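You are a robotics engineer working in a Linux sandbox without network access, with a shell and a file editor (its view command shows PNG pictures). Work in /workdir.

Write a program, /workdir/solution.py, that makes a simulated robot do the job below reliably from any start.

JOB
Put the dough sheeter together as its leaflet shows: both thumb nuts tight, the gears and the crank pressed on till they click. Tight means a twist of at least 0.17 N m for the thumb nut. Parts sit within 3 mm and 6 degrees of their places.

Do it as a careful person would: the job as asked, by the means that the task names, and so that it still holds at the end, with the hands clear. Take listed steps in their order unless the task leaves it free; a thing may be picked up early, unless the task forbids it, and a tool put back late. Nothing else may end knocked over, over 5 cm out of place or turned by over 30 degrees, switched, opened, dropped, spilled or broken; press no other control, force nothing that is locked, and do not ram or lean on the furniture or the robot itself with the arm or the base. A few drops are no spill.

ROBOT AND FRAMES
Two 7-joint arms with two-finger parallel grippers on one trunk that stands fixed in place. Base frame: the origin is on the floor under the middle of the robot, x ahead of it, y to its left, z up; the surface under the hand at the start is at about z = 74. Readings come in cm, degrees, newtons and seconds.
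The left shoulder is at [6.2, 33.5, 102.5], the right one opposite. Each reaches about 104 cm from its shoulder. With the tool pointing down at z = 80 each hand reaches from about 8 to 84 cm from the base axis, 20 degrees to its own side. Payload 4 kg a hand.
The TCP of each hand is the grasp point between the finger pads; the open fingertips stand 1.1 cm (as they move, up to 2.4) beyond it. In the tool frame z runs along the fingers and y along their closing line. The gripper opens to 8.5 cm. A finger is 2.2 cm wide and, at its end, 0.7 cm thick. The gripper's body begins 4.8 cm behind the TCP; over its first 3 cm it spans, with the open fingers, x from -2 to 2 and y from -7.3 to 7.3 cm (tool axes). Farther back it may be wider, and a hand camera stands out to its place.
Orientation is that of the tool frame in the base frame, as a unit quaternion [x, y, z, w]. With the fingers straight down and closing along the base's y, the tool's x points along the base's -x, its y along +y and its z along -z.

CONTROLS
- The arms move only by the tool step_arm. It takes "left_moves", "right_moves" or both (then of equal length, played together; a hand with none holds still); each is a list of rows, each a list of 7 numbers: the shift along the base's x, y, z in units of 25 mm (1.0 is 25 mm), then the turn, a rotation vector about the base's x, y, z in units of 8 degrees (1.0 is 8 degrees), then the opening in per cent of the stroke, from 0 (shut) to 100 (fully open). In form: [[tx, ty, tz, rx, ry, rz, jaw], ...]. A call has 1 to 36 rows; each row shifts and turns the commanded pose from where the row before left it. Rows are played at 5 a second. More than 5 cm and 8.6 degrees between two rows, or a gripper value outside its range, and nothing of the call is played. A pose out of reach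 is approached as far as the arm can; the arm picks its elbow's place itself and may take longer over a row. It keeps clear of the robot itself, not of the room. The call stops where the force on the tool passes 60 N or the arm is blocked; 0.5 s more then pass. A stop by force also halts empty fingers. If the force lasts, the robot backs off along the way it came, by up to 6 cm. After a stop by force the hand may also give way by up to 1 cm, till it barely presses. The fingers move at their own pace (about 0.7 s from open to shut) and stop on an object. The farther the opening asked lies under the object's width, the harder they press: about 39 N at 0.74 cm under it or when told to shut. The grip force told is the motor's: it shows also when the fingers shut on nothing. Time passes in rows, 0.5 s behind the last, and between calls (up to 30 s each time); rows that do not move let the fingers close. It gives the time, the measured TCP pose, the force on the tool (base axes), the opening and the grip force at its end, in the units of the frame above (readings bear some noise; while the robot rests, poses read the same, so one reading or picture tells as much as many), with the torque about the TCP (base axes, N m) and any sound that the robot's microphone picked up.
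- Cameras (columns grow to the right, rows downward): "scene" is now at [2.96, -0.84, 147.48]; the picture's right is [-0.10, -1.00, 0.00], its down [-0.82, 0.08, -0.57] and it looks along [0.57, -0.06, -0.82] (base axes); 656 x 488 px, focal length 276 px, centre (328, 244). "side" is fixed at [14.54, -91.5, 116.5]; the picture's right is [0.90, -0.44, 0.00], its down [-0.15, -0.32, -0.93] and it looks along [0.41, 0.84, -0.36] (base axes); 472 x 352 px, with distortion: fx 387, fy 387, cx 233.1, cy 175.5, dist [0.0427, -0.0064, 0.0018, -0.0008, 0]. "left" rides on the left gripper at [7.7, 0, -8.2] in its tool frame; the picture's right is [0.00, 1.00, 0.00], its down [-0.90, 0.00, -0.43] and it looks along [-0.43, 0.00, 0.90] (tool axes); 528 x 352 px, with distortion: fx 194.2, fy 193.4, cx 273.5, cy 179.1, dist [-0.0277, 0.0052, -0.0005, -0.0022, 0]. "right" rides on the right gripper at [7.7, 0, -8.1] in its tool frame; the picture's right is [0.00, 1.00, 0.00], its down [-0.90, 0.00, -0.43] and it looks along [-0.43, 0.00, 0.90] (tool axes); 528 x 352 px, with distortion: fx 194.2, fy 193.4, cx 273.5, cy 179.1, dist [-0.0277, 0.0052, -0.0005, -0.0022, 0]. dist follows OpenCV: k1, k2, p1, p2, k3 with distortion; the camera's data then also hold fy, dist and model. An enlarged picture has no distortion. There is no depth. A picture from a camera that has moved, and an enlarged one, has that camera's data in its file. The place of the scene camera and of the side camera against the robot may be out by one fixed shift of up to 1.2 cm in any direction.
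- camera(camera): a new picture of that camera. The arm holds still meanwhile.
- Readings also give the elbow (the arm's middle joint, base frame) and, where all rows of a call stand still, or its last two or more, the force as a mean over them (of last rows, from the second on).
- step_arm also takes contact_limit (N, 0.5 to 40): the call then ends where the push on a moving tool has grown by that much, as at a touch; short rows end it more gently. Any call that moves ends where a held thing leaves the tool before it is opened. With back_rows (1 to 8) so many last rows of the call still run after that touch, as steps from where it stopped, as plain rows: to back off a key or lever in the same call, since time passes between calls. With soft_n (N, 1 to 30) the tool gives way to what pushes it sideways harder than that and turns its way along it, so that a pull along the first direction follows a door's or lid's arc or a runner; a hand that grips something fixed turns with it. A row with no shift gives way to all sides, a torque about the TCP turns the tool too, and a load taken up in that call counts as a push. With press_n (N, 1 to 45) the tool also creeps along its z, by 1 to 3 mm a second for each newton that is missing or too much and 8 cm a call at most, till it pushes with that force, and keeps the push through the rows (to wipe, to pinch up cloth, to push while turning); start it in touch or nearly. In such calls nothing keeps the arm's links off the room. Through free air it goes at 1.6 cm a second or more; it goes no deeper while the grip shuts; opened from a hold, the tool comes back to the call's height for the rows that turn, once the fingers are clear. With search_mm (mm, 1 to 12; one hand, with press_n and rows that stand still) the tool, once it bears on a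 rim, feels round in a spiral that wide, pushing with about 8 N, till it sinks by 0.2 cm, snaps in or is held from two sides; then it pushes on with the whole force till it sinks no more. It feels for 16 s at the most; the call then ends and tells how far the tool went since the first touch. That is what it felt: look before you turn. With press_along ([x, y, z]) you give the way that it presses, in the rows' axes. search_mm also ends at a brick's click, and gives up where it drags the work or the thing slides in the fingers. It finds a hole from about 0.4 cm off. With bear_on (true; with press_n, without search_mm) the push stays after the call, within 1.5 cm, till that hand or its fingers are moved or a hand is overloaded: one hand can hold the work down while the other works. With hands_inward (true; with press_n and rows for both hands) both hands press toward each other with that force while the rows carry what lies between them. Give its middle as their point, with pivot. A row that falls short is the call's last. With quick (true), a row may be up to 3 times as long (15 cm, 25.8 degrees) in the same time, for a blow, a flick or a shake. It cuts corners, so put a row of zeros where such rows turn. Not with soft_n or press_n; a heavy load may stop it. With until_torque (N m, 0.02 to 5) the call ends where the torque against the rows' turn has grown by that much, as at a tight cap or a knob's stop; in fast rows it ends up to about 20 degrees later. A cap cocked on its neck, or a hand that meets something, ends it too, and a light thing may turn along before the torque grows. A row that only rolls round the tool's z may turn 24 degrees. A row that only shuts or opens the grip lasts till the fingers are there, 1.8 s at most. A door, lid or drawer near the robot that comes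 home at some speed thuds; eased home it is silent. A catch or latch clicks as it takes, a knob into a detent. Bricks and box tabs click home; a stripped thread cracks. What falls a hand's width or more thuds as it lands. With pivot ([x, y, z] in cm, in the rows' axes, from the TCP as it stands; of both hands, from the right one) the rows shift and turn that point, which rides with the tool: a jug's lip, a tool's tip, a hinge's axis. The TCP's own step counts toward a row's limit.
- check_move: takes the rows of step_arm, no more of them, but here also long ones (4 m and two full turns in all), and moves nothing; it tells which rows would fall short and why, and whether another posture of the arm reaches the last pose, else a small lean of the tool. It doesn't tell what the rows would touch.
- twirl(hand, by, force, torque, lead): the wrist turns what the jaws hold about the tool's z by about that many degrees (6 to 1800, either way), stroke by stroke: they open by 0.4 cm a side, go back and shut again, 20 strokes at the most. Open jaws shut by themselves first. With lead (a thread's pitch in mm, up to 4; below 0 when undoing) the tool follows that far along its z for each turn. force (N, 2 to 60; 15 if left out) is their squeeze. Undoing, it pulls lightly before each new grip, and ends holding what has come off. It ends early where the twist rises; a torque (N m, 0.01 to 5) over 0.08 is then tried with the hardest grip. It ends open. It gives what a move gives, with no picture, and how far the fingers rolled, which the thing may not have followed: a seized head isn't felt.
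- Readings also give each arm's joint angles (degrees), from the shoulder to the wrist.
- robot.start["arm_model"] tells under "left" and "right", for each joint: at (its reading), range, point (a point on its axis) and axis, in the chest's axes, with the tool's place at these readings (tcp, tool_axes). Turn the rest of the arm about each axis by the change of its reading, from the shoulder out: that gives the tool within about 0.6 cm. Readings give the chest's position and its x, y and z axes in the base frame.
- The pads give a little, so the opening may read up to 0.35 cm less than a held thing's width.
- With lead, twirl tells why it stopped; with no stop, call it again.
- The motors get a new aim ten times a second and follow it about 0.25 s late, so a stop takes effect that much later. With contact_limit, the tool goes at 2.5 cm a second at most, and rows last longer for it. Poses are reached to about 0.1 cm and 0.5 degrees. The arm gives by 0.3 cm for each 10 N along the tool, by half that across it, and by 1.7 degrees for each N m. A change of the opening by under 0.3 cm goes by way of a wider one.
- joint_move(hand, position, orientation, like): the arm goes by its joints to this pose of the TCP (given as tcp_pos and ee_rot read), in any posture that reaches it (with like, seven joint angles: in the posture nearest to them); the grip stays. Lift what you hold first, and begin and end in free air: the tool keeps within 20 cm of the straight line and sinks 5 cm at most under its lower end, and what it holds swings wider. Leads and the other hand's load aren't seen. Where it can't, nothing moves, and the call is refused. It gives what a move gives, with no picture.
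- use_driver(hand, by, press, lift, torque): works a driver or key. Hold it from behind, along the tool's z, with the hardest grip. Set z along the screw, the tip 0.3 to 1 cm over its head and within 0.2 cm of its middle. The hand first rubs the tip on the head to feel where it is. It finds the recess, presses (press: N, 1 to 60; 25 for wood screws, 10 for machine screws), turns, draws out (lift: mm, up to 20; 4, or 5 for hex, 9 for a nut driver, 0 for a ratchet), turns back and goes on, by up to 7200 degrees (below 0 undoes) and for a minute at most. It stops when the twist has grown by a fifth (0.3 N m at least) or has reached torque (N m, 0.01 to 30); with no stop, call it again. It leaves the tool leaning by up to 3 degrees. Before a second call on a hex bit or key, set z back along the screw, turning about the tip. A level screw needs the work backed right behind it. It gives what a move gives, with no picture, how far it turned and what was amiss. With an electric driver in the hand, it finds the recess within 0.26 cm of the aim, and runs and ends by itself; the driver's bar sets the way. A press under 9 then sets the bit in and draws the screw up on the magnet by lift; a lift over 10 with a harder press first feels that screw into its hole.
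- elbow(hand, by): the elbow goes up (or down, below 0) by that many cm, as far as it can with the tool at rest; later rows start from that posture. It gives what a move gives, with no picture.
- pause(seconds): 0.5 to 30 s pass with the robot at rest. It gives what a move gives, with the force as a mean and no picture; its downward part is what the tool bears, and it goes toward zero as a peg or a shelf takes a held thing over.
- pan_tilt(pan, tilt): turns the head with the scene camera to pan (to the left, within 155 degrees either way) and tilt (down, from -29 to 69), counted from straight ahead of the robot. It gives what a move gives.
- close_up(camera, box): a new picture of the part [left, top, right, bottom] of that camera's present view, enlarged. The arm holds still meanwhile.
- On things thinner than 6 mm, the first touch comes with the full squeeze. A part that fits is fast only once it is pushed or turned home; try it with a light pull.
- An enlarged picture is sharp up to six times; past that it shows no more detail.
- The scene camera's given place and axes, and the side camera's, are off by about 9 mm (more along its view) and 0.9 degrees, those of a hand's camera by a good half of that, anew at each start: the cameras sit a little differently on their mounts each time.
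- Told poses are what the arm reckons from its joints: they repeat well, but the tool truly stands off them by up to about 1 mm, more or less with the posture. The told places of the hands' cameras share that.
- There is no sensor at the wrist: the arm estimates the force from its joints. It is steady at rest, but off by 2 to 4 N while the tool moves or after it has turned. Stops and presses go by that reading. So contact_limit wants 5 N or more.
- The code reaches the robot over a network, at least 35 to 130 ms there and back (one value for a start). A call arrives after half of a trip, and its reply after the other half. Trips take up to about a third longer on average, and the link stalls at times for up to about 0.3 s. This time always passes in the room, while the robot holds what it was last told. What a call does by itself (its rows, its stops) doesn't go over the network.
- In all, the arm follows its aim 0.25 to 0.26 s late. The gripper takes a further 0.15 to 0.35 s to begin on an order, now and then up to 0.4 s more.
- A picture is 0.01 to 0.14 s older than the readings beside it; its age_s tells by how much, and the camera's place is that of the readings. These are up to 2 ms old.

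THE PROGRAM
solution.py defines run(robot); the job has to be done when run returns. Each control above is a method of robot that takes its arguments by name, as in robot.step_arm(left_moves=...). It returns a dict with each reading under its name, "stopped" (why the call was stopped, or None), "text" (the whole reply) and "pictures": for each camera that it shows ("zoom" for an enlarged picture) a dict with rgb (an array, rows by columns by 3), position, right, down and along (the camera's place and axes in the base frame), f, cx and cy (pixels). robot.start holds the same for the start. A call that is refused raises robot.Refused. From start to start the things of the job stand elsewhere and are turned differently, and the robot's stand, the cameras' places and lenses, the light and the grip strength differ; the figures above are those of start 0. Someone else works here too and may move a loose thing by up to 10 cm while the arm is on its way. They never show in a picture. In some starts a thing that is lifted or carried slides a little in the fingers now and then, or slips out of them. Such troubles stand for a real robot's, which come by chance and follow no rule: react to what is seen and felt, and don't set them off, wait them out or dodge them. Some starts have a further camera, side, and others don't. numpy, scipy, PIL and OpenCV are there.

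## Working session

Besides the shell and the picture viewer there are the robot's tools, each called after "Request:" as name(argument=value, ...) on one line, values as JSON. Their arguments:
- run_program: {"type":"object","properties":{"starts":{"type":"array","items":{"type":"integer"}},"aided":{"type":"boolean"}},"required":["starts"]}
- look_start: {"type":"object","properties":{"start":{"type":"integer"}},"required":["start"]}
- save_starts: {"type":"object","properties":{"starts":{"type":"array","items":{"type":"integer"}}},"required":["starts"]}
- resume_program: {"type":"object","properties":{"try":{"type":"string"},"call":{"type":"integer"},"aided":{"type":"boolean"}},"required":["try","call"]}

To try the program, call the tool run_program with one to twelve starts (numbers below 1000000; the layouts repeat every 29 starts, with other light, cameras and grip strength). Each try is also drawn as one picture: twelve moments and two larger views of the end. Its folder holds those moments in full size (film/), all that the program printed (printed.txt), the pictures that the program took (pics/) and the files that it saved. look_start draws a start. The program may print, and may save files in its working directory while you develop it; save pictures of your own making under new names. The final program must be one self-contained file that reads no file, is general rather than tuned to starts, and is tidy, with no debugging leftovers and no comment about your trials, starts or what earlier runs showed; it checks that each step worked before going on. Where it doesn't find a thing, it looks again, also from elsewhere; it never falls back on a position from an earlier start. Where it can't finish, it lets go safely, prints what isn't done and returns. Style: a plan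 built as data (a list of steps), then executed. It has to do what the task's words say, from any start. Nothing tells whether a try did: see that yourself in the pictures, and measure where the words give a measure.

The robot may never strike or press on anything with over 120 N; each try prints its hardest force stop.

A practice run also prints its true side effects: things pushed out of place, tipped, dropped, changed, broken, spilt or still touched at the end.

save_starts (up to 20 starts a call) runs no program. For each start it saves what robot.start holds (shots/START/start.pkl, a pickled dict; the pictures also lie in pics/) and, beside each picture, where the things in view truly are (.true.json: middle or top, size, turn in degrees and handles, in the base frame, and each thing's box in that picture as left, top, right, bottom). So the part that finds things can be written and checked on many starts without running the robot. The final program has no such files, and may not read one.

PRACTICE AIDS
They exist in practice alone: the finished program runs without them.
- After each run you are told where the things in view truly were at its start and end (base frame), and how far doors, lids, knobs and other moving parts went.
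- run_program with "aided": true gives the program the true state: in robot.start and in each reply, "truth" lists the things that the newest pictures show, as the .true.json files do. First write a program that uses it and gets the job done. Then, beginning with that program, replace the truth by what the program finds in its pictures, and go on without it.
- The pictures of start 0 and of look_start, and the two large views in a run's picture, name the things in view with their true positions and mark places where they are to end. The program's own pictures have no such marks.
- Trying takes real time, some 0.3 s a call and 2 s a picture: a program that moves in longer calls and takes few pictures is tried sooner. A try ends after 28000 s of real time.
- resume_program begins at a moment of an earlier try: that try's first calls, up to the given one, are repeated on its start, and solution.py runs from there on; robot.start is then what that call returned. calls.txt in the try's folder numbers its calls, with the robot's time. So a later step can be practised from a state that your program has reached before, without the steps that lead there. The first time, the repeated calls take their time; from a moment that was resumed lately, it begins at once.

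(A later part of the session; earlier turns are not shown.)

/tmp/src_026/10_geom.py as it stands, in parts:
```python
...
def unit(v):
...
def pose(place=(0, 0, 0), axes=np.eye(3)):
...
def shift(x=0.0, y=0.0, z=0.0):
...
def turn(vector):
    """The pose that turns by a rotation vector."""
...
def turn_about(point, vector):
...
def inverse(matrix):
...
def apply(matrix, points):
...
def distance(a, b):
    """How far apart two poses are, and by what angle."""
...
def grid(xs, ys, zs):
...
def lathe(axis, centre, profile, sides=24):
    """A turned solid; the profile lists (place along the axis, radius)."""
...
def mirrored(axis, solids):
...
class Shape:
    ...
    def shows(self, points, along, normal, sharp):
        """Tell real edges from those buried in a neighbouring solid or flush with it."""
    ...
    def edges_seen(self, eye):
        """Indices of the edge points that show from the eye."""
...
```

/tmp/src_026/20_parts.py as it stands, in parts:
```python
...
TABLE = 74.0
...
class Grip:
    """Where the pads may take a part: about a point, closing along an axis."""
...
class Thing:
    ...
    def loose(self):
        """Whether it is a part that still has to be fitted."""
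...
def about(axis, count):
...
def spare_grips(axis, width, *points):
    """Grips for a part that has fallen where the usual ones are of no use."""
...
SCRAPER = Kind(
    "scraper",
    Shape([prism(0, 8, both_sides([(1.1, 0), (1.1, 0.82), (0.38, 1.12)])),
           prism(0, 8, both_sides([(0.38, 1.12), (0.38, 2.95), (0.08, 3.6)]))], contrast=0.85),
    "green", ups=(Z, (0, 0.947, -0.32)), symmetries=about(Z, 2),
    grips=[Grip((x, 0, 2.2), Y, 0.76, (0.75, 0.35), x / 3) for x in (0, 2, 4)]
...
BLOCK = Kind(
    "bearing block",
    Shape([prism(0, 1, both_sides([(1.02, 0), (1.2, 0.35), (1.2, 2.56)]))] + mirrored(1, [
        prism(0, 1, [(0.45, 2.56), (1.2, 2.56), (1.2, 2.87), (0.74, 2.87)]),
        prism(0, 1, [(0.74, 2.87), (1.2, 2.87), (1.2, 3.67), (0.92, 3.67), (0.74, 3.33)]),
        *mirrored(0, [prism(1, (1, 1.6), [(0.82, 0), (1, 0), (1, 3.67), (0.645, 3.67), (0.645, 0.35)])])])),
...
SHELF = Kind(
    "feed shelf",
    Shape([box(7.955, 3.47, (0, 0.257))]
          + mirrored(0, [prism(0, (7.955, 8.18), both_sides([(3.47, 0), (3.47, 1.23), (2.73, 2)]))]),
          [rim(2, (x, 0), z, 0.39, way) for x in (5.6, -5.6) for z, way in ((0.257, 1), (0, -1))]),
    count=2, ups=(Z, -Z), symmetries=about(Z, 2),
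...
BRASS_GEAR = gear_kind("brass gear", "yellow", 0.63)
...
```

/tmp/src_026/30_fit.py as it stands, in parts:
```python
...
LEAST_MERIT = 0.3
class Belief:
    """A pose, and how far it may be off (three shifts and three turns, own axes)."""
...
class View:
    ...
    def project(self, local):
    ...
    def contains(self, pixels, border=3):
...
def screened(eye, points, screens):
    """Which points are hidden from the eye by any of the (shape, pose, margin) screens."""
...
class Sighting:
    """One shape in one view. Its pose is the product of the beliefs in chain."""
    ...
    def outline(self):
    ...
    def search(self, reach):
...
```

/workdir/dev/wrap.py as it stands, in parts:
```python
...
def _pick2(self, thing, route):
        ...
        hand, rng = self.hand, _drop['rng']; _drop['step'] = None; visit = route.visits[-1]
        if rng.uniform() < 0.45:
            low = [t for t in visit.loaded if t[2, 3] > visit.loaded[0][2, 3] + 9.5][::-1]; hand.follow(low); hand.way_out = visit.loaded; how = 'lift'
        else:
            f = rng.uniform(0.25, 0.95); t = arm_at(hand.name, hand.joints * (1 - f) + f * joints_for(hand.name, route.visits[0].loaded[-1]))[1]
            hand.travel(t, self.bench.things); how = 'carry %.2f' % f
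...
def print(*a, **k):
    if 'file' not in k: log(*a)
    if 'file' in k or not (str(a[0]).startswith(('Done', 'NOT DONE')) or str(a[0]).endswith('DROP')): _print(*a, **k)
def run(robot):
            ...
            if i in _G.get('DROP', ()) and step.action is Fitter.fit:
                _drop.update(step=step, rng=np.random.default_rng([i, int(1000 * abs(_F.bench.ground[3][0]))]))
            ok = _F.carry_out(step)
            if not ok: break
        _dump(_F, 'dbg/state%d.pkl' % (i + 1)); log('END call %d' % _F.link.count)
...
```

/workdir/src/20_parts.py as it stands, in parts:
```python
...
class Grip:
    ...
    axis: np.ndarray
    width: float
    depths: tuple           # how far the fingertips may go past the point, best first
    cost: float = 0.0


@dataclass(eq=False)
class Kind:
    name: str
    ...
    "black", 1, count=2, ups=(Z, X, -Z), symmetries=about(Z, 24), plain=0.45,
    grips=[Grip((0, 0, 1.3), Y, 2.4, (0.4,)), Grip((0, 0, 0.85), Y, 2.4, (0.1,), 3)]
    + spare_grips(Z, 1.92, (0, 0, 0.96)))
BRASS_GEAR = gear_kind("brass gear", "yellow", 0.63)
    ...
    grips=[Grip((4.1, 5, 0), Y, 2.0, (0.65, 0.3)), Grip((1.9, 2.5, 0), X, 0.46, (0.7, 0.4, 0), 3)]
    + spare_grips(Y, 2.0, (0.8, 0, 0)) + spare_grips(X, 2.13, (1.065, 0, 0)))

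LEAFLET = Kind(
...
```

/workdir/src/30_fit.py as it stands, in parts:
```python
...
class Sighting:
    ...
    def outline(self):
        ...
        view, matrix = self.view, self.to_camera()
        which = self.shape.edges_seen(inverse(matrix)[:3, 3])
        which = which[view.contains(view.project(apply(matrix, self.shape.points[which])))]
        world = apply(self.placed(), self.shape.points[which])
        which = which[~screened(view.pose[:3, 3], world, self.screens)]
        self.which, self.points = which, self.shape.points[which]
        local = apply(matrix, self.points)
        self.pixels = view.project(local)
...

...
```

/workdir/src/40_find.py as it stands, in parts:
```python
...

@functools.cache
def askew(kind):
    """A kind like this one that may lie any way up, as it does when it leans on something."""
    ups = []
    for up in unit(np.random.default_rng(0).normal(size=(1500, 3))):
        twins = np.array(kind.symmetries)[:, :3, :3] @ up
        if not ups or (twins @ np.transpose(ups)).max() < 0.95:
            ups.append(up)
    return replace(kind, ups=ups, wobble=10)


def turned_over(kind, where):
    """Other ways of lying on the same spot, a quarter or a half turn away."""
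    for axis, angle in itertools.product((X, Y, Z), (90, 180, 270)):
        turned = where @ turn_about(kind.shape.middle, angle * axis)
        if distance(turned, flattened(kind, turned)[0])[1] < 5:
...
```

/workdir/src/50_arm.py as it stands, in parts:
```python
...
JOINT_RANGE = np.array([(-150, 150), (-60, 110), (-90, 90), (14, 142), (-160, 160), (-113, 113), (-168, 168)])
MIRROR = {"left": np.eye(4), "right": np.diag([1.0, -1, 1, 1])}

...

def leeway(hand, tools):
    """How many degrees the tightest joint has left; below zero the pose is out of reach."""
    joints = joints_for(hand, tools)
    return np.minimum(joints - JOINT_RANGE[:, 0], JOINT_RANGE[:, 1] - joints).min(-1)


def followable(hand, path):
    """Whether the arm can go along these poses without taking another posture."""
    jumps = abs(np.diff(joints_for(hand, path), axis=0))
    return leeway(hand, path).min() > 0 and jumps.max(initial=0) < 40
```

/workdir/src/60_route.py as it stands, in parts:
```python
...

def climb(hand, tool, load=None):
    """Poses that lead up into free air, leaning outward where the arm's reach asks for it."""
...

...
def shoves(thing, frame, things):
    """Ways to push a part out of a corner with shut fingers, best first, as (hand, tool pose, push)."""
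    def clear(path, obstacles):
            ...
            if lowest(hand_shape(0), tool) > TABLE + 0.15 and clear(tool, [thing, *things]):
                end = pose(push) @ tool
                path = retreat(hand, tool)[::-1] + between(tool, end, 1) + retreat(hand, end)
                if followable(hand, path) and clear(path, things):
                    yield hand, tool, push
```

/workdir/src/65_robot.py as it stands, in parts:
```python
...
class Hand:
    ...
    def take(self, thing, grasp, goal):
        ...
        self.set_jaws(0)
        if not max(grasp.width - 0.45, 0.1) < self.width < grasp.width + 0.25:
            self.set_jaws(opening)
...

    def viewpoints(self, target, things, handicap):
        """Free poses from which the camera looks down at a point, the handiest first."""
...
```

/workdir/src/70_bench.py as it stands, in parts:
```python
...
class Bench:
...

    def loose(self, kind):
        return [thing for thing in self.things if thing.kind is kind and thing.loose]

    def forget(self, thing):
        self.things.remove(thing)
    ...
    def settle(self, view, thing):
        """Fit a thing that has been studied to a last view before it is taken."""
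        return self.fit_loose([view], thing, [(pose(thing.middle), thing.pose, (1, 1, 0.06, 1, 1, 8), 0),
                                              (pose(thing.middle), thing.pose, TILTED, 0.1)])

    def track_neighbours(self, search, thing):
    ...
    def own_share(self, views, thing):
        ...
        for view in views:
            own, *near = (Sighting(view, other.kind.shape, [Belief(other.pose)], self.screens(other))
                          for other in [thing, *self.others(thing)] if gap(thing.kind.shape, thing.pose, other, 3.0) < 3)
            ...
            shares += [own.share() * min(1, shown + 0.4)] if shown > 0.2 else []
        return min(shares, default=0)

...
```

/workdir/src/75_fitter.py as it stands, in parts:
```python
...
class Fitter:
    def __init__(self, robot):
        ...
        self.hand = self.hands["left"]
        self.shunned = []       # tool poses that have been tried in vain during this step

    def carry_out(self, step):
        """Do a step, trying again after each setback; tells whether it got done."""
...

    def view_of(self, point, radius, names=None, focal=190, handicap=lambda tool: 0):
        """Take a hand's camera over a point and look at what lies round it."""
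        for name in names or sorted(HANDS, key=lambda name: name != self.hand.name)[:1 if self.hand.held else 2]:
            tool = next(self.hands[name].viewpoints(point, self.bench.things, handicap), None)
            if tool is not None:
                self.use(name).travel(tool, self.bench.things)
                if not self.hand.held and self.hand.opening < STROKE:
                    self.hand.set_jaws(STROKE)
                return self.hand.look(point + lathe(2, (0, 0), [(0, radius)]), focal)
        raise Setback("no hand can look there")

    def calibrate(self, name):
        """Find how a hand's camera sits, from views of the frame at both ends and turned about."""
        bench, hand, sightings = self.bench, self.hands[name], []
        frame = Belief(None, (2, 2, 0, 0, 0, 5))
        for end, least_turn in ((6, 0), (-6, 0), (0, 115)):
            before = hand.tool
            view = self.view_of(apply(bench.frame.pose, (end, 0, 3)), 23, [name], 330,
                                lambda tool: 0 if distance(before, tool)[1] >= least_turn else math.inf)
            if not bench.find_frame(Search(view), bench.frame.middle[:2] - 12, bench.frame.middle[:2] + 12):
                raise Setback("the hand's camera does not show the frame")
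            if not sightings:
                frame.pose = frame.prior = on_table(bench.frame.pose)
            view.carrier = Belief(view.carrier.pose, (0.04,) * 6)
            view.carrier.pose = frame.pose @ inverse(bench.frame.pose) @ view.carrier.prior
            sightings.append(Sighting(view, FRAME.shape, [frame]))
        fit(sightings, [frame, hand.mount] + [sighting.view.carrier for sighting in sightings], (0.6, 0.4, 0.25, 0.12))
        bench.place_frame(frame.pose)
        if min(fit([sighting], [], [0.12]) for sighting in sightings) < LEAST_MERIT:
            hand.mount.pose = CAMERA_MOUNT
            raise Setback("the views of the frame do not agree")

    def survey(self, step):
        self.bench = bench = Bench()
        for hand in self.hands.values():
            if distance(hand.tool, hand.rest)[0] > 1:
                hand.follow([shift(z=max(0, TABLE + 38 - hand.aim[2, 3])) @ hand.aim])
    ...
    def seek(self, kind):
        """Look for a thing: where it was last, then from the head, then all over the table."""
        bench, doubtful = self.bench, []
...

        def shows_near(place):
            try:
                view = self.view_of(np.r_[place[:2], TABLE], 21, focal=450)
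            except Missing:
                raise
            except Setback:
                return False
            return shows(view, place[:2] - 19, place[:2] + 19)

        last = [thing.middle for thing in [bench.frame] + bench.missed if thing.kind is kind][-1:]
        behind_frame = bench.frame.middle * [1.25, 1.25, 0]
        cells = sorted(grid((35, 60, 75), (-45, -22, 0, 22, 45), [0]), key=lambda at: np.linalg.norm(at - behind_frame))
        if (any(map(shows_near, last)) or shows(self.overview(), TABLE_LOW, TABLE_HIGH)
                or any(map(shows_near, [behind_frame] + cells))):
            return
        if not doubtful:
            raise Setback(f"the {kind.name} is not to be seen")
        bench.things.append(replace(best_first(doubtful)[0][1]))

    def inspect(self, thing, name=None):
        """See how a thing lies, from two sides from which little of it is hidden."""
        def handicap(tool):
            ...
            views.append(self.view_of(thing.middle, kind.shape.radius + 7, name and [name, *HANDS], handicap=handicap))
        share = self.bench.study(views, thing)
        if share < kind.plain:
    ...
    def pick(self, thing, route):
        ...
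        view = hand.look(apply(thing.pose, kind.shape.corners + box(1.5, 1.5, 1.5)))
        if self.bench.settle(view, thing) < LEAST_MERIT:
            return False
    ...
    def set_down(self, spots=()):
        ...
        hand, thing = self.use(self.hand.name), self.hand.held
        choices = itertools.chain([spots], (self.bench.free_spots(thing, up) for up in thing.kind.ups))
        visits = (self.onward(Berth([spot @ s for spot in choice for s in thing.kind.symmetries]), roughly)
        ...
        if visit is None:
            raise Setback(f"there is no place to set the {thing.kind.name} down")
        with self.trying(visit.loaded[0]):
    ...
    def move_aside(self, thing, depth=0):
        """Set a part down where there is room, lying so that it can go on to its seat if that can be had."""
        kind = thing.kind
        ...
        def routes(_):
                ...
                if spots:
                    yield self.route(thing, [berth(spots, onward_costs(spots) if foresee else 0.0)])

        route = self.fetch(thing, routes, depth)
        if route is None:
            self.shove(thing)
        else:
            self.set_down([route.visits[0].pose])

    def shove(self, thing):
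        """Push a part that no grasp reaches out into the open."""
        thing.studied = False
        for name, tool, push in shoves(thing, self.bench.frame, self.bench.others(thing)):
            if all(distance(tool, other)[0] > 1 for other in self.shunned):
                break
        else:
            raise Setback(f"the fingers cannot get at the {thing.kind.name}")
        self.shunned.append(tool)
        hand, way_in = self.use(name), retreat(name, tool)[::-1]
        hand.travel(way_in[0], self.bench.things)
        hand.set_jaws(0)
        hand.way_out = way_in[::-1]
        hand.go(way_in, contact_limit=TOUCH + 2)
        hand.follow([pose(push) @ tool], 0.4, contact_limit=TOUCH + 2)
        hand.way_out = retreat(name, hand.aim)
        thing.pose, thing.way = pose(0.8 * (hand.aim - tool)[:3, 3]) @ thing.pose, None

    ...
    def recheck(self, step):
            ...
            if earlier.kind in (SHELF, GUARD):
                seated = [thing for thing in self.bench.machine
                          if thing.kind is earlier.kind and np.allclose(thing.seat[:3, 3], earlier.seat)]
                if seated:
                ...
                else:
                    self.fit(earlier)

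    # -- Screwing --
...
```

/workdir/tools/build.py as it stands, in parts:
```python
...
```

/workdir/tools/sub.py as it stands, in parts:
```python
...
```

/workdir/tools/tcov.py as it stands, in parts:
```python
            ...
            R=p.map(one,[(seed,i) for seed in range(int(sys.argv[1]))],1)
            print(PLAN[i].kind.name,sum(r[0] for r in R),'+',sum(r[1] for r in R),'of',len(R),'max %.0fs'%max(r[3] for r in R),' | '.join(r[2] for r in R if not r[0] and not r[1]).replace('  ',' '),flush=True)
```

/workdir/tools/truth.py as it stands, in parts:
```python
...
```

```bash
cd /workdir && cat > /tmp/e13.py <<'EOF'
import sys; sys.path.insert(0,'tools')
from sub import *
sub('50','''MIRROR = {"left"''','''UPRIGHTS = np.array([(-2, 0), (9, -36)])    # the neck and the other arm, seen from above
MIRROR = {"left"''')
cut('50','def leeway(','def followable','''def leeway(hand, tools):
    """How many degrees the tightest joint has left; below zero the pose is out of reach or too near the robot."""
    joints = joints_for(hand, tools)
    ends = (MIRROR[hand] @ np.asarray(tools))[..., None, :2, 2:] @ [(0, -WRIST), (1, 1)]
    room = np.linalg.norm(ends - UPRIGHTS[..., None], axis=-2).min((-1, -2)) - 18
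    return np.minimum(np.minimum(joints - JOINT_RANGE[:, 0], JOINT_RANGE[:, 1] - joints).min(-1), 4 * room)


''')
cut('65','    def viewpoints(',None,'''    def viewpoint(self, target, things, handicap):
        """The handiest free pose from which the camera sees a point, as (cost, tool pose)."""
        outward = np.cross(unit((target - apply(MIRROR[self.name], SHOULDER)) * [1, 1, 0]), Z)
        tools = []
        for slant, bearing in [(0, 0), *itertools.product((20, 40, 55), range(0, 360, 30))]:
            lean = turn(bearing * Z) @ turn(slant * Y) @ turn(-bearing * Z)
            eye = target + lean[:3, 2] / lean[2, 2] * (CLEAR_HEIGHT + 12 - target[2])
            tools += [pose(eye) @ way @ yaw for way in (lean, turn(0 * Z), turn(20 * outward), turn(40 * outward))
                      for yaw in about(Z, 12)]
        tools = np.array(tools) @ turn(15 * Y) @ DOWN @ pose(-CAMERA_MOUNT[:3, 3])
        local = np.array([apply(inverse(tool @ CAMERA_MOUNT), target) for tool in tools])
        off_middle = np.linalg.norm(local[:, :2] / local[:, 2:] + (0, 0.2), axis=1)
        costs = strain(self.name, tools) + np.linalg.norm(local, axis=1) / 5 + 6 * off_middle
        costs += abs(joints_for(self.name, tools) - self.joints).max(1) / 150
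        costs[(off_middle > 0.85) | (local[:, 2] < 0)] = math.inf
        best = math.inf, None
        for k in np.argsort(costs):
            if costs[k] >= best[0]:
                break
            cost = costs[k] + handicap(tools[k])
            if cost < best[0] and all(gap(hand_shape(STROKE), tools[k], thing, 2.0) >= 2 for thing in things):
                best = cost, tools[k]
        return best
''')
cut('75','    def view_of(','    def calibrate','''    def view_of(self, point, radius, names=None, focal=190, handicap=lambda tool: 0):
        """Take a hand's camera over a point and look at what lies round it; the first name is preferred."""
        def drawback(tool):
            return handicap(tool) + 1.5 * sum(abs(tool - other).max() < 3 for other in self.stale)

        names = names or sorted(HANDS, key=lambda name: name != self.hand.name)[:1 if self.hand.held else 2]
        options = [(*self.hands[name].viewpoint(point, self.bench.things, drawback), name) for name in names]
        _, tool, name = min(options, key=lambda option: option[0] + 4 * names.index(option[2]))
        if tool is None:
            raise Setback("no hand can look there")
        self.stale.append(tool)
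        self.use(name).travel(tool, self.bench.things)
        if not self.hand.held and self.hand.opening < STROKE:
            self.hand.set_jaws(STROKE)
        return self.hand.look(point + lathe(2, (0, 0), [(0, radius)]), focal)

    def two_views(self, marks, things, radius, names=None, focal=190, suits=lambda way: True):
        """Views from two sides from which the things hide few of the marks; the second one's way has to suit."""
        def handicap(tool):
            camera = tool @ CAMERA_MOUNT
            eye, local = camera[:3, 3], apply(inverse(camera), marks)
            way = unit(eye - middle)
            if any(way @ other > 0.87 or not suits(way) for other in ways):
                return 30
            hidden = screened(eye, marks, [*screens, (fingers_shape(STROKE), tool, 0.3)])
            return 20 * (hidden | (abs(local[:, :2] / local[:, 2:] + (0, 0.15)) > (1.1, 0.6)).any(1)).mean()

        middle, ways = marks.mean(0), []
        screens = [(thing.kind.shape, thing.pose, -0.1) for thing in things
                   if np.linalg.norm(thing.middle - middle) < thing.kind.shape.radius + radius + 10]
        for _ in range(2):
            view = self.view_of(middle, radius, names, focal, handicap)
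            ways.append(unit(view.pose[:3, 3] - middle))
            yield view

''')
cut('75','''        """See how a thing lies, from two sides''','''        share = self.bench.study(views, thing)''','''        """See from close by how a thing lies; gives how well it fits what is seen."""
        kind, before = thing.kind, thing.pose
        marks = apply(before, kind.shape.points[::len(kind.shape.points) // 40])
        views = list(self.two_views(marks, self.bench.others(thing), kind.shape.radius + 7, name and [name, OTHER[name]],
                                    suits=lambda way: abs(way @ before[:3, 0]) >= kind.slant))
''')
sub('75','''        self.shunned = []       # tool poses that have been tried in vain during this step
''','''        self.shunned = []       # tool poses that have been tried in vain during this step
        self.stale = []         # and those from which it has looked already
''')
sub('75','''        self.shunned = []
        for _ in range(ATTEMPTS)''','''        self.shunned, self.stale = [], []
        for _ in range(ATTEMPTS)''')
sub('75','''        """Look for a thing: where it was last, then from the head, then all over the table."""''','''        """Look for a thing: where it was last, from the head, along the frame's sides, and all over the table."""''')
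cut('75','''        def shows_near(place):''','''        if not doubtful:''','''        def shows_near(place):
            try:
                view = self.view_of(np.r_[place[:2], TABLE], 21, focal=450)
            except Missing:
                raise
            except Setback:
                return False
            return shows(view, place[:2] - 19, place[:2] + 19)

        def shows_among(marks):
            views = self.two_views(marks, bench.machine, 17, focal=450)
            return any(shows(view, marks.min(0)[:2] - 7, marks.max(0)[:2] + 7) for view in views)

        last = [thing.middle for thing in [bench.frame] + bench.missed if thing.kind is kind][-1:]
        sides = [apply(bench.frame.pose, marks) for marks in mirrored(1, [grid((-7, -2.5, 2.5, 7), (4, 6.5, 9), [2.5])])]
        behind_frame = bench.frame.middle * [1.25, 1.25, 0]
        cells = sorted(grid((35, 60, 75), (-45, -22, 0, 22, 45), [0]), key=lambda at: np.linalg.norm(at - behind_frame))
        if (any(map(shows_near, last)) or shows(self.overview(), TABLE_LOW, TABLE_HIGH)
                or any(map(shows_among, sides)) or any(map(shows_near, [behind_frame] + cells))):
            return
''')
sub('60','''    width: float
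    cost: float


@dataclass
class Berth''','''    width: float
    cost: float
    play: float = 0.0       # how much farther the fingers may shut if the part turns square to them


@dataclass
class Berth''')
sub('60','''def climb(''','''@functools.cache
def skewed_grasps(kind):
    """Grasps in which the pads do not meet the part squarely; they serve to get it out of a corner."""
    found, part = [], Thing(kind, np.eye(4))
    for grasp, skew in itertools.product(grasps(kind)[::2], 20 * np.array([X, -X, Z, -Z])):
        tool = grasp.pose @ turn_about((0, -np.sign(skew[0]) * grasp.width / 2, fingertip(grasp.width)), skew)
        for play in (0.2, 0.6, 1.0):
            width = round(grasp.width + play, 1)
            if width < STROKE - 0.5 and gap(hand_shape(width), tool, part) > 0:
                found += [Grasp(tool @ flip, width, grasp.cost + 3, play) for flip in about(Z, 2)]
                break
    return found


def climb(''')
sub('65','max(grasp.width - 0.45, 0.1)','max(grasp.width - grasp.play - 0.45, 0.1)')
sub('75','''        choices = itertools.chain([spots], (self.bench.free_spots(thing, up) for up in thing.kind.ups))''','''        ups = (*thing.kind.ups, -hand.hold[2, :3])
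        choices = itertools.chain([spots], (self.bench.free_spots(thing, up) for up in ups))''')
cut('75','''                    yield self.route(thing, [berth(spots, onward_costs(spots) if foresee else 0.0)])
''','''    def shove(''','''                    yield self.route(thing, [berth(spots, onward_costs(spots) if foresee else 0.0)])
            yield self.route(thing, [], choices=grasps(kind) + skewed_grasps(kind))

        route = self.fetch(thing, routes, depth)
        if route:
            self.set_down([visit.pose for visit in route.visits[:-1]])
        elif not self.uncover(thing):
            self.shove(thing)

    def uncover(self, thing):
        """Take off a shelf that overhangs a fallen part, till the part is out; tells whether there is one."""
        for step in PLAN:
            shelf = self.bench.seated(step) if step.kind is SHELF else None
            if shelf and gap(thing.kind.shape, [shift(z=rise) @ thing.pose for rise in (3, 6, 9)], shelf, 4.0) < 4:
                shelf.seat, shelf.way, shelf.studied = None, step.way, True
                self.move_aside(shelf)
                self.move_aside(thing)
                self.fit(step)
                return True
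        return False

''')
cut('75','''                seated = [thing for thing in self.bench.machine
''','''                else:
                    self.fit(earlier)''','''                thing = self.bench.seated(earlier)
                if thing:
                    self.view_of(thing.middle, 1)
                    self.confirm(earlier, thing)
''')
sub('70','''    def forget(self''','''    def seated(self, step):
        """The part that is on a step's seat, if any."""
        return next((thing for thing in self.machine
                     if thing.kind is step.kind and np.allclose(thing.seat[:3, 3], step.seat)), None)

    def forget(self''')
sub('60','''                end = pose(push) @ tool
''','''                end = pose(push + (behind - 1.4) * way) @ tool
''')
sub('60','yield hand, tool, push','yield hand, tool, end')
sub('60','as (hand, tool pose, push)','as (hand, first and last tool pose)')
sub('75','for name, tool, push in shoves','for name, tool, end in shoves')
sub('75','hand.follow([pose(push) @ tool], 0.4','hand.follow([end], 0.4')
sub('75','pose(0.8 * (hand.aim - tool)','pose(0.7 * (hand.aim - tool)')
sub('20','''spare_grips(X, 2.13, (1.065, 0, 0)))''','''spare_grips(X, 2.13, (1.065, 0, 0))
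    + spare_grips(Z, 2.0, (0.8, 0, 0), (4.1, 5, 0)))''')
EOF
python3 /tmp/e13.py && python3 tools/build.py && cat tools/tplan.py tools/tdrop.py
```

```text
2635 lines
import sys; sys.path.insert(0,'/workdir/tools')
import dv
from dv import *
from truth import truth
TN=dv._TN
def world(s):
    T=truth(s); W=[Thing(KIND[n],w) for n,w in pickle.load(open('/workdir/data/found%d.pkl'%s,'rb'))]
    for k in KINDS:
        tt=[t for t in T if t['name']==TN.get(k.name,k.name) and k is not CRANK]
        for t in tt:
            c=[w for w in W if w.kind is k and np.linalg.norm(w.middle-t['centre'])<4]
            if c: c[0].pose=pose(t['centre']-c[0].middle)@c[0].pose; c[0].ok=1
            else: w=Thing(k,pose(t['centre'])@turn(Z*t['yaw'])@pose(-k.shape.middle)); w.ok=1; W.append(w); c=[w]
            if t['tilt']==0 and k not in(BLACK_GEAR,BRASS_GEAR): c[0].pose=pose(t['centre'])@turn(Z*heading(c[0].pose[:,0]))@pose(-k.shape.middle)
        if len(tt)==k.count: W=[w for w in W if w.kind is not k or hasattr(w,'ok')]
    for w in W:
        if not hasattr(w,'ok') and w.kind is not FRAME:
            f=flattened(w.kind,w.pose)[0]; ray=np.array([3,0,147])-w.middle; w.pose=pose(ray/ray[2]*(TABLE-lowest(w.kind.shape,f)))@f
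    B=Bench(); B.place_frame(W[0].pose); B.things+=W[1:]; B.ground=[w.middle[:2] for w in W]
    return B
class Dry(Fitter):
    """the fitter with the robot left out"""
    def __init__(s,B): s.bench=B; s.hand=type('H',(),dict(name='left',held=None))(); s.out=[]; s.shunned=[]
    def push_frame(s,p): s.out.append('push%s'%p[[0,1,5]].astype(int)); s.bench.place_frame(s.bench.frame.pose@nudge(p))
    def hand_over(s,g):
        h=s.hand; w=meeting(s.bench.aloft,{h.name:h.grasp,OTHER[h.name]:g}); s.out.append('[over %s%.0f tilt %.0f x %.1f %.1f]'%(h.name[0],s.last.cost,dv._tilt(w@g.pose),h.grasp.pose[0,3],g.pose[0,3])); h.name=OTHER[h.name]
        s.last=best_route(h.held.kind,[s.seat_berth(s.step)],s.bench.others(h.held),{h.name:0},[g])
    def fit(s,st): s.step=st; Fitter.fit(s,st)
    def inspect(s,t,name=None): t.studied=True
    def pick(s,t,r):
        h=s.hand; h.name,h.held,h.grasp,h.hold=r.hand,t,r.grasp,inverse(r.grasp.pose); s.last=r; return True
    def set_down(s,spots=()):
        t=s.hand.held; t.pose=spots[0]; s.hand.held=None; s.out.append('[%s %s%.0f>%.0f,%.0f%s]'%(t.kind.name.split()[-1],s.last.hand[0],s.last.cost,*t.middle[:2],'' if flattened(t.kind,t.pose)[1] else ' TIPPED'))
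    def bring_home(s,step):
        t=s.hand.held; t.seat=inverse(s.bench.frame.pose)@s.last.visits[0].pose; s.bench.place_frame(s.bench.frame.pose); s.hand.held=None; s.out.append('%s%.0f'%(s.last.hand[0],s.last.cost))
def one(s):
    F=Dry(world(s)); t0=time.time(); B=F.bench
    try:
        F.bring_near(None); F.out.append('%.0fs'%(time.time()-t0))
        for st in PLAN[2:]:
            if st.action is Fitter.screw: F.out.append('.' if F.reaches(st) else '!TURN')
            elif st.action in (Fitter.fit,Fitter.make_room): getattr(F,st.action.__name__)(st)
    except Setback as e: F.out.append('!! %s'%e)
    print('%2d'%s,' '.join(F.out),'%.0fs'%(time.time()-t0),flush=True)
if __name__=='__main__':
    import multiprocessing as mp
    with mp.Pool(2) as p: p.map(one,[int(a) for a in sys.argv[1:]] or range(29),1)
"""dry runs of a step with its part lying any way anywhere"""
from tplan import *
def one(a):
    seed,i,u=a; rng=np.random.default_rng(seed*1000+i*10+u); s=int(rng.choice([2,3,4,5,6,7,8,9,11,12,13,14,15,16,18,19,20,21,22])); B=world(s); F=Dry(B); st=PLAN[i]; k=st.kind; t0=time.time()
    for e in PLAN[:i]:
        if e.action is Fitter.fit: B.loose(e.kind)[0].seat=e.seats[0]
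    B.place_frame(B.frame.pose); t=B.loose(k)[0]; home=t.middle
    for o in B.loose(k)[1:]: B.things.remove(o)
    for _ in range(500):
        p=home+rng.uniform()*(B.frame.middle-home)+rng.normal(0,4+_/50,3); t.pose=shift(p[0],p[1],TABLE)@turn(Z*rng.uniform(0,360))@resting(k,k.ups[u])
        if all(gap(k.shape,shift(z=z)@t.pose,o)>0.05 for o in B.others(t) for z in (0,2,5,8)): break
    try: F.fit(st)
    except Setback as e: F.out.append('!! %s'%e)
    return '%s L%d %s %s near %.1f: %s %.0fs'%(a,s,k.name,np.round(k.ups[u],1),0,' '.join(F.out),time.time()-t0)
if __name__=='__main__':
    import multiprocessing as mp
    steps=[int(a) for a in sys.argv[2:]] or [3,4,6,9,11,12,15,18,19,20]
    with mp.Pool(2) as p:
        for r in p.imap(one,[(seed,i,u) for i in steps for u in range(len(PLAN[i].kind.ups)) for seed in range(int(sys.argv[1]))]): print(r.replace(' near 0.0',''),flush=True)
```

```bash
cd /workdir && python3 - <<'EOF'
import sys; sys.path.insert(0,'tools')
from sub import *
sub('75','ups = (*thing.kind.ups, -hand.hold[2, :3])','ups = (*thing.kind.ups, thing.pose[2, :3], -hand.hold[2, :3])')
sub('tools/tplan.py',"s.shunned=[]","s.shunned=[]; s.stale=[]")
sub('tools/tplan.py',"s.last=r; return True","s.last=r; t.way=None; return True")
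EOF
cat > tools/tfall.py <<'EOF'
"""dry runs of a step with its part fallen (quasi-static settling) on or by the frame: tfall.py N steps"""
from tplan import *
def rest(k,w,O,rng,n=160):
    S=k.shape; com=paint_marks(k).mean(0) if k.painted is None else S.middle
    def down(w):
        for _ in range(40):
            f=footing(S,w,O)
            if abs(f-0.02)<0.012: return w
            w=shift(z=0.02-f)@w
    h=lambda w: apply(w,com)[2]
    w=down(w); miss=0
    if w is None: return None
    for i in range(n*3):
        v=rng.normal(size=3)*(1,1,0.3); v*=rng.choice([2,5,10])/np.linalg.norm(v); c=apply(w,com)
        for sg in (1,-1):
            q=pose(rng.normal(0,0.012*np.linalg.norm(v),3)*(1,1,0))@turn_about(np.r_[c[:2],lowest(S,w)],sg*v)@w; up=0
            while footing(S,shift(z=up)@q,O)<0 and up<1: up+=0.15
            q=down(shift(z=up)@q) if up<1 else None
            if q is not None and h(q)<h(w)-0.005: w=q; miss=0; break
        else: miss+=1
        if miss>18: break
    return w
def make(seed,i):
    f='/workdir/data/fall_%d_%d.pkl'%(seed,i)
    rng=np.random.default_rng(seed*1000+i); s=int(rng.choice([2,3,4,5,6,7,8,9,11,12,13,14,15,16,18,19,20,21,22])); B=world(s); F=Wet(B); st=PLAN[i]; k=st.kind; F.rng=rng
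    for e in PLAN[:i]:
        if e.action is Fitter.fit: B.loose(e.kind)[0].seat=e.seats[0]
    B.place_frame(B.frame.pose); t=B.loose(k)[0]
    for o in B.loose(k)[1:]: B.things.remove(o)
    if os.path.exists(f): t.pose=pickle.load(open(f,'rb')); return F,t,s
    while True:
        p=apply(B.frame.pose,(rng.uniform(-15,18),rng.uniform(-11,11),rng.choice([4,4,20+k.shape.radius]))); O=[o for o in B.others(t) if np.linalg.norm((o.middle-p)[:2])<o.kind.shape.radius+k.shape.radius+7]
        w=pose(p,Rotation.random(random_state=rng).as_matrix())@pose(-k.shape.middle); x,y,z=abs(apply(inverse(B.frame.pose),p))
        if footing(k.shape,w,O)<0.04 or (z<5 and x<10 and y<3.5): continue
        t.pose=rest(k,w,O,rng)
        if t.pose is not None: pickle.dump(t.pose,open(f,'wb')); return F,t,s
class Wet(Dry):
    def set_down(s,spots=()):
        t=s.hand.held; h=s.hand
        if not spots:
            ups=(*t.kind.ups,t.pose[2,:3],-h.hold[2,:3])
            v=next(filter(None,(s.onward(Berth([p@y for p in c for y in t.kind.symmetries])) for c in (s.bench.free_spots(t,u) for u in ups) if c)),None)
            if v is None: raise Setback('no place')
            spots=[v.pose]; s.out.append('skew' if h.grasp.play else 'any')
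        Dry.set_down(s,spots); f=flattened(t.kind,t.pose)[0]; t.pose=shift(z=TABLE-lowest(t.kind.shape,f))@f
    def shove(s,t):
        q=next((q for q in shoves(t,s.bench.frame,s.bench.others(t)) if all(distance(q[1],o)[0]>1 for o in s.shunned)),None)
        if q is None: raise Setback('no shove')
        s.shunned.append(q[1]); d=(q[2]-q[1])[:3,3]; s.out.append('shove%.0f'%np.linalg.norm(d)); O=s.bench.others(t)
        for f in (0.8,0.6,0.4,0.2,0):
            if footing(t.kind.shape,pose(f*d+0.2*Z)@t.pose,O)>-0.1: break
        w=rest(t.kind,pose(f*d+0.2*Z)@t.pose,O,s.rng); t.pose=t.pose if w is None else w
def one(a):
    F,t,s=make(*a); t0=time.time(); at=apply(inverse(F.bench.frame.pose),t.middle).round().astype(int); ok=True; lean=distance(flattened(t.kind,t.pose)[0],t.pose)[1]
    try: F.fit(PLAN[a[1]])
    except Setback as e: F.out.append('!! %s'%e); ok=False
    o=' '.join(F.out)
    return ok,o,'%s L%d %s %.0f° %s %.0fs'%(a[0],s,at,lean,o[-70:],time.time()-t0),time.time()-t0
if __name__=='__main__':
    import multiprocessing as mp
    with mp.Pool(2) as p:
        for i in [int(a) for a in sys.argv[2:]] or [6,11,12,15,18,19,20]:
            R=p.map(one,[(seed,i) for seed in range(int(sys.argv[1]))],1)
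            print(PLAN[i].kind.name,sum(r[0] for r in R),'of',len(R),{w:sum(w in r[1] and r[0] for r in R) for w in ('any','skew','shelf','shove','over')},'max %.0fs'%max(r[3] for r in R),*[r[2].replace('  ',' ') for r in R if not r[0]],sep=' | ',flush=True)
EOF
timeout 570 python3 tools/tfall.py 12 11 15
```

```text
bearing cap | 12 | of | 12 | {'any': 0, 'skew': 0, 'shelf': 1, 'shove': 0, 'over': 0} | max 36s
thumb nut | 7 | of | 12 | {'any': 0, 'skew': 2, 'shelf': 0, 'shove': 0, 'over': 0} | max 225s | 0 L21 [12 -2 5] 28° [shelf l5>40,-24] [shelf l3>58,36] !! no shove 113s | 1 L13 [ 7 -4 10] 1° !! no shove 103s | 7 L18 [ 1 -3 10] 7° !! no shove 83s | 9 L8 [-6 -4 10] 5° !! no shove 99s | 11 L18 [3 7 1] 5° 0] shove3 l4 [shelf l5>44,-20] shove2 l4 [shelf l5>44,-20] !! no shove 225s
```

```bash
cd /workdir && cat > /tmp/t3.py <<'EOF'
import sys; sys.path.insert(0,'/workdir/tools')
from tfall import *
from collections import Counter
def why(seed,i):
    F,t,s=make(seed,i); B=F.bench; k=t.kind; O=B.others(t); loc=inverse(B.frame.pose)@t.pose
    print(seed,'L',s,'frame',where_is(B.frame),'local',apply(loc,k.shape.middle),'z axis',loc[:3,2])
    C=Counter()
    for g in grasps(k)+skewed_grasps(k):
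        for y in k.symmetries[::2 if len(k.symmetries)>2 else 1]:
            tool=t.pose@y@g.pose
            if not np.isfinite(min(strain(h,tool) for h in HANDS)): C['reach' if dv._tilt(tool)<76 else 'tilt']+=1; continue
            H=hand_shape(round(min(g.width+.7,8.5),1))
            C[next((o.kind.name for o in O if gap(H,tool,o)<LEAST_GAP),'table' if lowest(H,tool)<TABLE+.15 else 'free')]+=1
    print(C); t0=time.time(); r=F.route(t,[]); print(r and r.cost,time.time()-t0)
for a in sys.argv[2:]: why(int(a),int(sys.argv[1]))
EOF
python3 /tmp/t3.py 15 7 9 1
```

```text
7 L 18 frame [53.2  16.8  82.95] yaw -90.0 up [0. 0. 1.] low 0.00 local [ 1.13 -2.98 10.04] z axis [-0.96 -0.27  0.  ]
Counter({'tilt': 5176, 'blue roller': 1180, 'frame': 1112, 'reach': 596})
None 1.3901827335357666
9 L 8 frame [45.5  -2.3  82.95] yaw -92.0 up [0. 0. 1.] low 0.00 local [-5.93 -3.88 10.05] z axis [-1. -0.  0.]
Counter({'tilt': 5152, 'frame': 2242, 'reach': 516, 'blue roller': 130, 'feed shelf': 24})
None 1.3321447372436523
1 L 13 frame [57.8  -3.1  82.95] yaw -90.0 up [0. 0. 1.] low 0.00 local [ 6.63 -3.98  9.83] z axis [-0.01 -0.02  1.  ]
Counter({'tilt': 5016, 'frame': 2298, 'reach': 488, 'blue roller': 254, 'feed shelf': 8})
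None 1.1509644985198975
```

```bash
cd /workdir && python3 - <<'EOF'
import sys; sys.path.insert(0,'tools')
from sub import *
sub('20','''Grip((0, 0, 0.85), Y, 2.4, (0.1,), 3)]
    + spare_grips(Z, 1.92, (0, 0, 0.96)))''','''Grip((0, 0, 0.85), Y, 2.4, (0.1,), 3),
           Grip((0, 0, 0.96), Z, 1.92, (0.55, -0.25), 6)])''')
sub('75','''        """Set a part down where there is room, lying so that it can go on to its seat if that can be had."""''','''        """Set a part down where there is room, if possible lying so that it can go on to its seat.

        Gives False if it could only be shoved a little.
        """''')
sub('75','''            self.set_down([visit.pose for visit in route.visits[:-1]])
        elif not self.uncover(thing):
            self.shove(thing)
''','''            self.set_down([visit.pose for visit in route.visits[:-1]])
        elif not self.uncover(thing):
            self.shove(thing)
            return False
        return True
''')
sub('75','''                self.move_aside(thing)
                self.fit(step)
''','''                if not any(self.move_aside(thing) for _ in range(5)):
                    raise Setback(f"the {thing.kind.name} is still out of reach")
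                self.fit(step)
''')
sub('tools/tfall.py',"print(PLAN[i].kind.name,sum(r[0] for r in R),'of',len(R),{w:sum(w in r[1] and r[0] for r in R) for w in ('any','skew','shelf','shove','over')},","print('%s %d of %d'%(PLAN[i].kind.name,sum(r[0] for r in R),len(R)),' '.join('%s %d'%(w,sum(w in r[1] and r[0] for r in R)) for w in ('any','skew','shelf','shove','over')),")
EOF
python3 tools/build.py; (python3 tools/tfall.py 14 6 18 19 20 12 3 9 > /tmp/tfall.txt 2>&1 &) ; cat > /tmp/t4.py <<'EOF'
import sys; sys.path.insert(0,'/workdir/tools')
import dv
from dv import *
def fake(F):
    def travel(s,goal,things):
        s.link.readings[s.name+'_tcp_pos']=goal[:3,3]; s.link.readings[s.name+'_ee_rot']=Rotation.from_matrix(goal[:3,:3]).as_quat(); s.link.readings[s.name+'_joint angles']=joints_for(s.name,goal)
    def look(s,points,focal=190):
        c=s.tool@CAMERA_MOUNT; l=apply(inverse(c),points.mean(0)); w=unit(c[:3,3]-points.mean(0))
        print('  ',s.name,s.tool[:3,3].round(),'tilt %.0f'%dv._tilt(s.tool),'way',w,'px',l[:2]/l[2],'hid %.2f'%screened(c[:3,3],F.marks,[(t.kind.shape,t.pose,-.1) for t in F.bench.machine]).mean())
        return type('V',(),dict(pose=c))
    Hand.travel=travel; Hand.look=look; F.stale=[]
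F=state('026_40',11); fake(F); B=F.bench
b,v,a,k,tr=case('026_40',136); t=a[0]; t.pose=shift(y=-1.6)@t.pose
t0=time.time(); F.marks=apply(t.pose,t.kind.shape.points[::10]); list(F.two_views(F.marks,B.things,11)); print(time.time()-t0)
for m in mirrored(1, [grid((-7, -2.5, 2.5, 7), (4, 6.5, 9), [2.5])]):
    t0=time.time(); F.marks=apply(B.frame.pose,m); list(F.two_views(F.marks,B.machine,17)); print(time.time()-t0)
for r,n,k in (('026_37',3,SCRAPER),('026_34',5,BLOCK),('026_30',17,BRASS_GEAR)):
    F=state(r,n); fake(F); t=F.bench.loose(k)[0]; F.marks=apply(t.pose,t.kind.shape.points[::10]); t0=time.time(); list(F.two_views(F.marks,F.bench.others(t),11,['right','left'],suits=lambda way: abs(way @ t.pose[:3, 0]) >= k.slant)); print(time.time()-t0)
EOF
python3 /tmp/t4.py
```

```text
2641 linesTraceback (most recent call last):
  File "/workdir/src/65_robot.py", line 28, in call
    reply = getattr(self.robot, control)(**arguments)
            ~~~~~~~^^^^^^^^^^^^^^^^^^^^^
AttributeError: 'NoneType' object has no attribute 'step_arm'

During handling of the above exception, another exception occurred:

Traceback (most recent call last):
  File "/tmp/t4.py", line 14, in <module>
    t0=time.time(); F.marks=apply(t.pose,t.kind.shape.points[::10]); list(F.two_views(F.marks,B.things,11)); print(time.time()-t0)
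                                                                     ~~~~^^^^^^^^^^^^^^^^^^^^^^^^^^^^^^^^^^
  File "/workdir/src/75_fitter.py", line 100, in two_views
    view = self.view_of(middle, radius, names, focal, handicap)
  File "/workdir/src/75_fitter.py", line 82, in view_of
    self.hand.set_jaws(STROKE)
    ~~~~~~~~~~~~~~~~~~^^^^^^^^
  File "/workdir/src/65_robot.py", line 155, in set_jaws
    self.follow([self.aim])
    ~~~~~~~~~~~^^^^^^^^^^^^
  File "/workdir/src/65_robot.py", line 133, in follow
    reply = self.link.call("step_arm", **{f"{self.name}_moves": rows}, **options)
  File "/workdir/dev/wrap.py", line 92, in _call2
    try: r = _call(self, control, **a)
             ~~~~~^^^^^^^^^^^^^^^^^^^^
  File "/workdir/src/65_robot.py", line 29, in call
    except self.robot.Refused as refusal:
           ^^^^^^^^^^^^^^^^^^
AttributeError: 'NoneType' object has no attribute 'Refused'
```

```bash
cd /workdir && sed -i 's/Hand.travel=travel;/Hand.travel=travel; Hand.set_jaws=lambda s,o:0;/' /tmp/t4.py && python3 /tmp/t4.py 2>&1 | tail -22
```

```text
   left [67.  7. 99.] tilt 10 way [0.3  0.17 0.94] px [-0.   -0.19] hid 0.32
   right [ 65. -13. 102.] tilt 25 way [ 0.   -0.64  0.77] px [ 0.   -0.19] hid 0.02
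2.2686009407043457
   right [63.  4. 99.] tilt 10 way [ 0.17 -0.3   0.94] px [ 0.   -0.19] hid 0.67
   right [60.  8. 99.] tilt 10 way [-0.3   0.17  0.94] px [ 0.   -0.19] hid 0.67
3.0805118083953857
   right [ 36.   8. 102.] tilt 25 way [-0.64  0.    0.77] px [ 0.   -0.19] hid 0.00
   right [ 35. -19. 105.] tilt 40 way [-0.41 -0.71  0.57] px [ 0.   -0.19] hid 0.17
1.968663215637207
   right [31. 26. 97.] tilt 15 way [ 0. -0.  1.] px [-0.   -0.19] hid 0.00
   right [ 41.  21. 102.] tilt 28 way [ 0.56 -0.32  0.77] px [-0.   -0.19] hid 0.00
0.4424734115600586
   right [37. 28. 97.] tilt 15 way [0. 0. 1.] px [-0.   -0.19] hid 0.00
   right [ 45.  20. 102.] tilt 25 way [ 0.32 -0.56  0.77] px [ 0.   -0.19] hid 0.00
0.44884252548217773
   right [ 66. -18.  97.] tilt 15 way [ 0. -0.  1.] px [-0.   -0.19] hid 0.00
   right [ 59. -25. 102.] tilt 25 way [-0.56 -0.32  0.77] px [ 0.   -0.19] hid 0.00
0.4890873432159424
```

```bash
cd /workdir && python3 - <<'EOF'
import sys; sys.path.insert(0,'tools')
from sub import *
cut('75','    def two_views(','    def calibrate','''    def views_of(self, marks, count, things, radius, names=None, focal=190, suits=lambda way: True):
        """Views from different sides, from which the things hide few of the marks; all but the first have to suit."""
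        def hidden(tool):
            camera = tool @ CAMERA_MOUNT
            local = apply(inverse(camera), marks)
            return (screened(camera[:3, 3], marks, [*screens, (fingers_shape(STROKE), tool, 0.3)])
                    | (abs(local[:, :2] / local[:, 2:] + (0, 0.15)) > (1.1, 0.6)).any(1))

        def handicap(tool):
            way = unit((tool @ CAMERA_MOUNT)[:3, 3] - middle)
            if any(way @ other > 0.87 or not suits(way) for other in ways):
                return 40
            return 30 * np.average(hidden(tool), weights=weights)

        middle, ways, weights = marks.mean(0), [], np.ones(len(marks))
        screens = [(thing.kind.shape, thing.pose, -0.1) for thing in things
                   if np.linalg.norm(thing.middle - middle) < thing.kind.shape.radius + radius + 10]
        for _ in range(count):
            view = self.view_of(middle, radius, names, focal, handicap)
            ways.append(unit(view.pose[:3, 3] - middle))
            weights[hidden(view.carrier.pose)] *= 3
            yield view

''')
sub('75','self.two_views(marks, bench.machine, 17, focal=450)','self.views_of(marks, 3, bench.machine, 17, focal=450)')
sub('75','''        views = list(self.two_views(marks, self.bench.others(thing), kind.shape.radius + 7, name and [name, OTHER[name]],
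                                    suits=lambda way: abs(way @ before[:3, 0]) >= kind.slant))''','''        views = list(self.views_of(marks, 2, self.bench.others(thing), kind.shape.radius + 7,
                                   name and [name, OTHER[name]], suits=lambda way: abs(way @ before[:3, 0]) >= kind.slant))''')
sub('70','''        """Fit a thing that has been studied to a last view before it is taken."""
        return self.fit_loose([view], thing, [(pose(thing.middle), thing.pose, (1, 1, 0.06, 1, 1, 8), 0),
                                              (pose(thing.middle), thing.pose, TILTED, 0.1)])
''','''        """Fit a thing that has been studied to a last view before it is taken; False if it has gone."""
        guesses = [(pose(thing.middle), thing.pose, (1, 1, 0.06, 1, 1, 8), 0),
                   (pose(thing.middle), thing.pose, TILTED, 0.1)]
        return self.sighting(view, thing).shown < 0.4 or self.fit_loose([view], thing, guesses) > LEAST_MERIT
''')
cut('70','''            own, *near = (Sighting(''','''        return min(shares''','''            own, *near = (self.sighting(view, other) for other in [thing, *self.others(thing)]
                          if gap(thing.kind.shape, thing.pose, other, 3.0) < 3)
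            own.search(0.12)
            for other in near:
                own.strengths[KDTree(other.pixels).query(own.pixels)[0] < 0.2 * own.scale] *= 0.5
            shares += [own.share() * min(1, own.shown + 0.4)] if own.shown > 0.2 else []
''')
sub('70','''    def loose(self, kind):''','''    def sighting(self, view, thing):
        sighting = Sighting(view, thing.kind.shape, [Belief(thing.pose)], self.screens(thing))
        sighting.outline()
        return sighting

    def loose(self, kind):''')
sub('30','''        which = self.shape.edges_seen(inverse(matrix)[:3, 3])
        which = which[view.contains(view.project(apply(matrix, self.shape.points[which])))]
''','''        facing = self.shape.edges_seen(inverse(matrix)[:3, 3])
        which = facing[view.contains(view.project(apply(matrix, self.shape.points[facing])))]
''')
sub('30','''        self.which, self.points = which, self.shape.points[which]
''','''        self.points, self.shown = self.shape.points[which], len(which) / max(len(facing), 1)
''')
EOF
grep -n "\.which" src/*.py dev/wrap.py; python3 tools/build.py; sed -i "s/two_views(F.marks,B.machine/views_of(F.marks,3,B.machine/; s/two_views(F.marks,/views_of(F.marks,2,/; s/dict(pose=c)/dict(pose=c,carrier=Belief(s.tool))/" /tmp/t4.py; python3 /tmp/t4.py 2>&1 | head -11; cat /tmp/tfall.txt
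```

```text
2649 lines
   right [ 65. -13. 102.] tilt 25 way [ 0.   -0.64  0.77] px [ 0.   -0.19] hid 0.02
   right [72.  0. 97.] tilt 15 way [0.34 0.   0.94] px [-0.17  0.12] hid 0.24
2.792771100997925
   right [ 68.  -8. 101.] tilt 35 way [ 0.32 -0.56  0.77] px [-0.   -0.19] hid 0.50
   right [60.  8. 99.] tilt 10 way [-0.3   0.17  0.94] px [ 0.   -0.19] hid 0.67
   left [ 69.  23. 102.] tilt 28 way [0.32 0.56 0.77] px [ 0.   -0.19] hid 0.50
4.648831367492676
   left [ 36.   8. 102.] tilt 25 way [-0.64  0.    0.77] px [ 0.   -0.19] hid 0.00
   left [ 35.  36. 105.] tilt 40 way [-0.41  0.71  0.57] px [-0.   -0.19] hid 0.17
   left [53.  7. 99.] tilt 5 way [ 0.3  -0.17  0.94] px [ 0.   -0.19] hid 0.67
3.619927167892456
```

```bash
cd /workdir && python3 - <<'EOF'
import sys; sys.path.insert(0,'tools')
from sub import *
sub('75','if self.bench.settle(view, thing) < LEAST_MERIT:','if not self.bench.settle(view, thing):')
sub('dev/wrap.py',"""                _drop.update(step=step, rng=np.random.default_rng([i, int(1000 * abs(_F.bench.ground[3][0]))]))
""","""                _drop.update(step=step, rng=np.random.default_rng([i, int(1000 * abs(_F.bench.ground[3][0]))]))
                if _drop['rng'].uniform() > _G.get('CHANCE', 1): _drop['step'] = None
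""")
sub('dev/wrap.py',"rng.uniform() < 0.45","rng.uniform() < 0.25")
sub('dev/wrap.py',"f = rng.uniform(0.25, 0.95)","f = rng.uniform(0.3, 1.0)")
sub('dev/wrap.py',"""    if 'file' in k or not (str(a[0]).startswith(('Done', 'NOT DONE')) or str(a[0]).endswith('DROP')): _print(*a, **k)""","""    if 'file' in k or not str(a[0]).startswith(('Done', 'NOT DONE', 'Setback')): _print(*a, **k)""")
EOF
python3 tools/build.py "DROP=range(7,21)" CHANCE=0.4 ATTEMPTS=6; sleep 420; cat /tmp/tfall.txt
```

```text
2652 lines
bearing block 11 of 14 | any 0 skew 1 shelf 0 shove 0 over 0 | max 114s | 1 L12 [ 5 -5 2] 1° shove2 !! no shove 114s | 3 L4 [-5 4 3] 1° !! no shove 49s | 5 L6 [-3 -4 3] 1° shove3 !! no shove 92s
```

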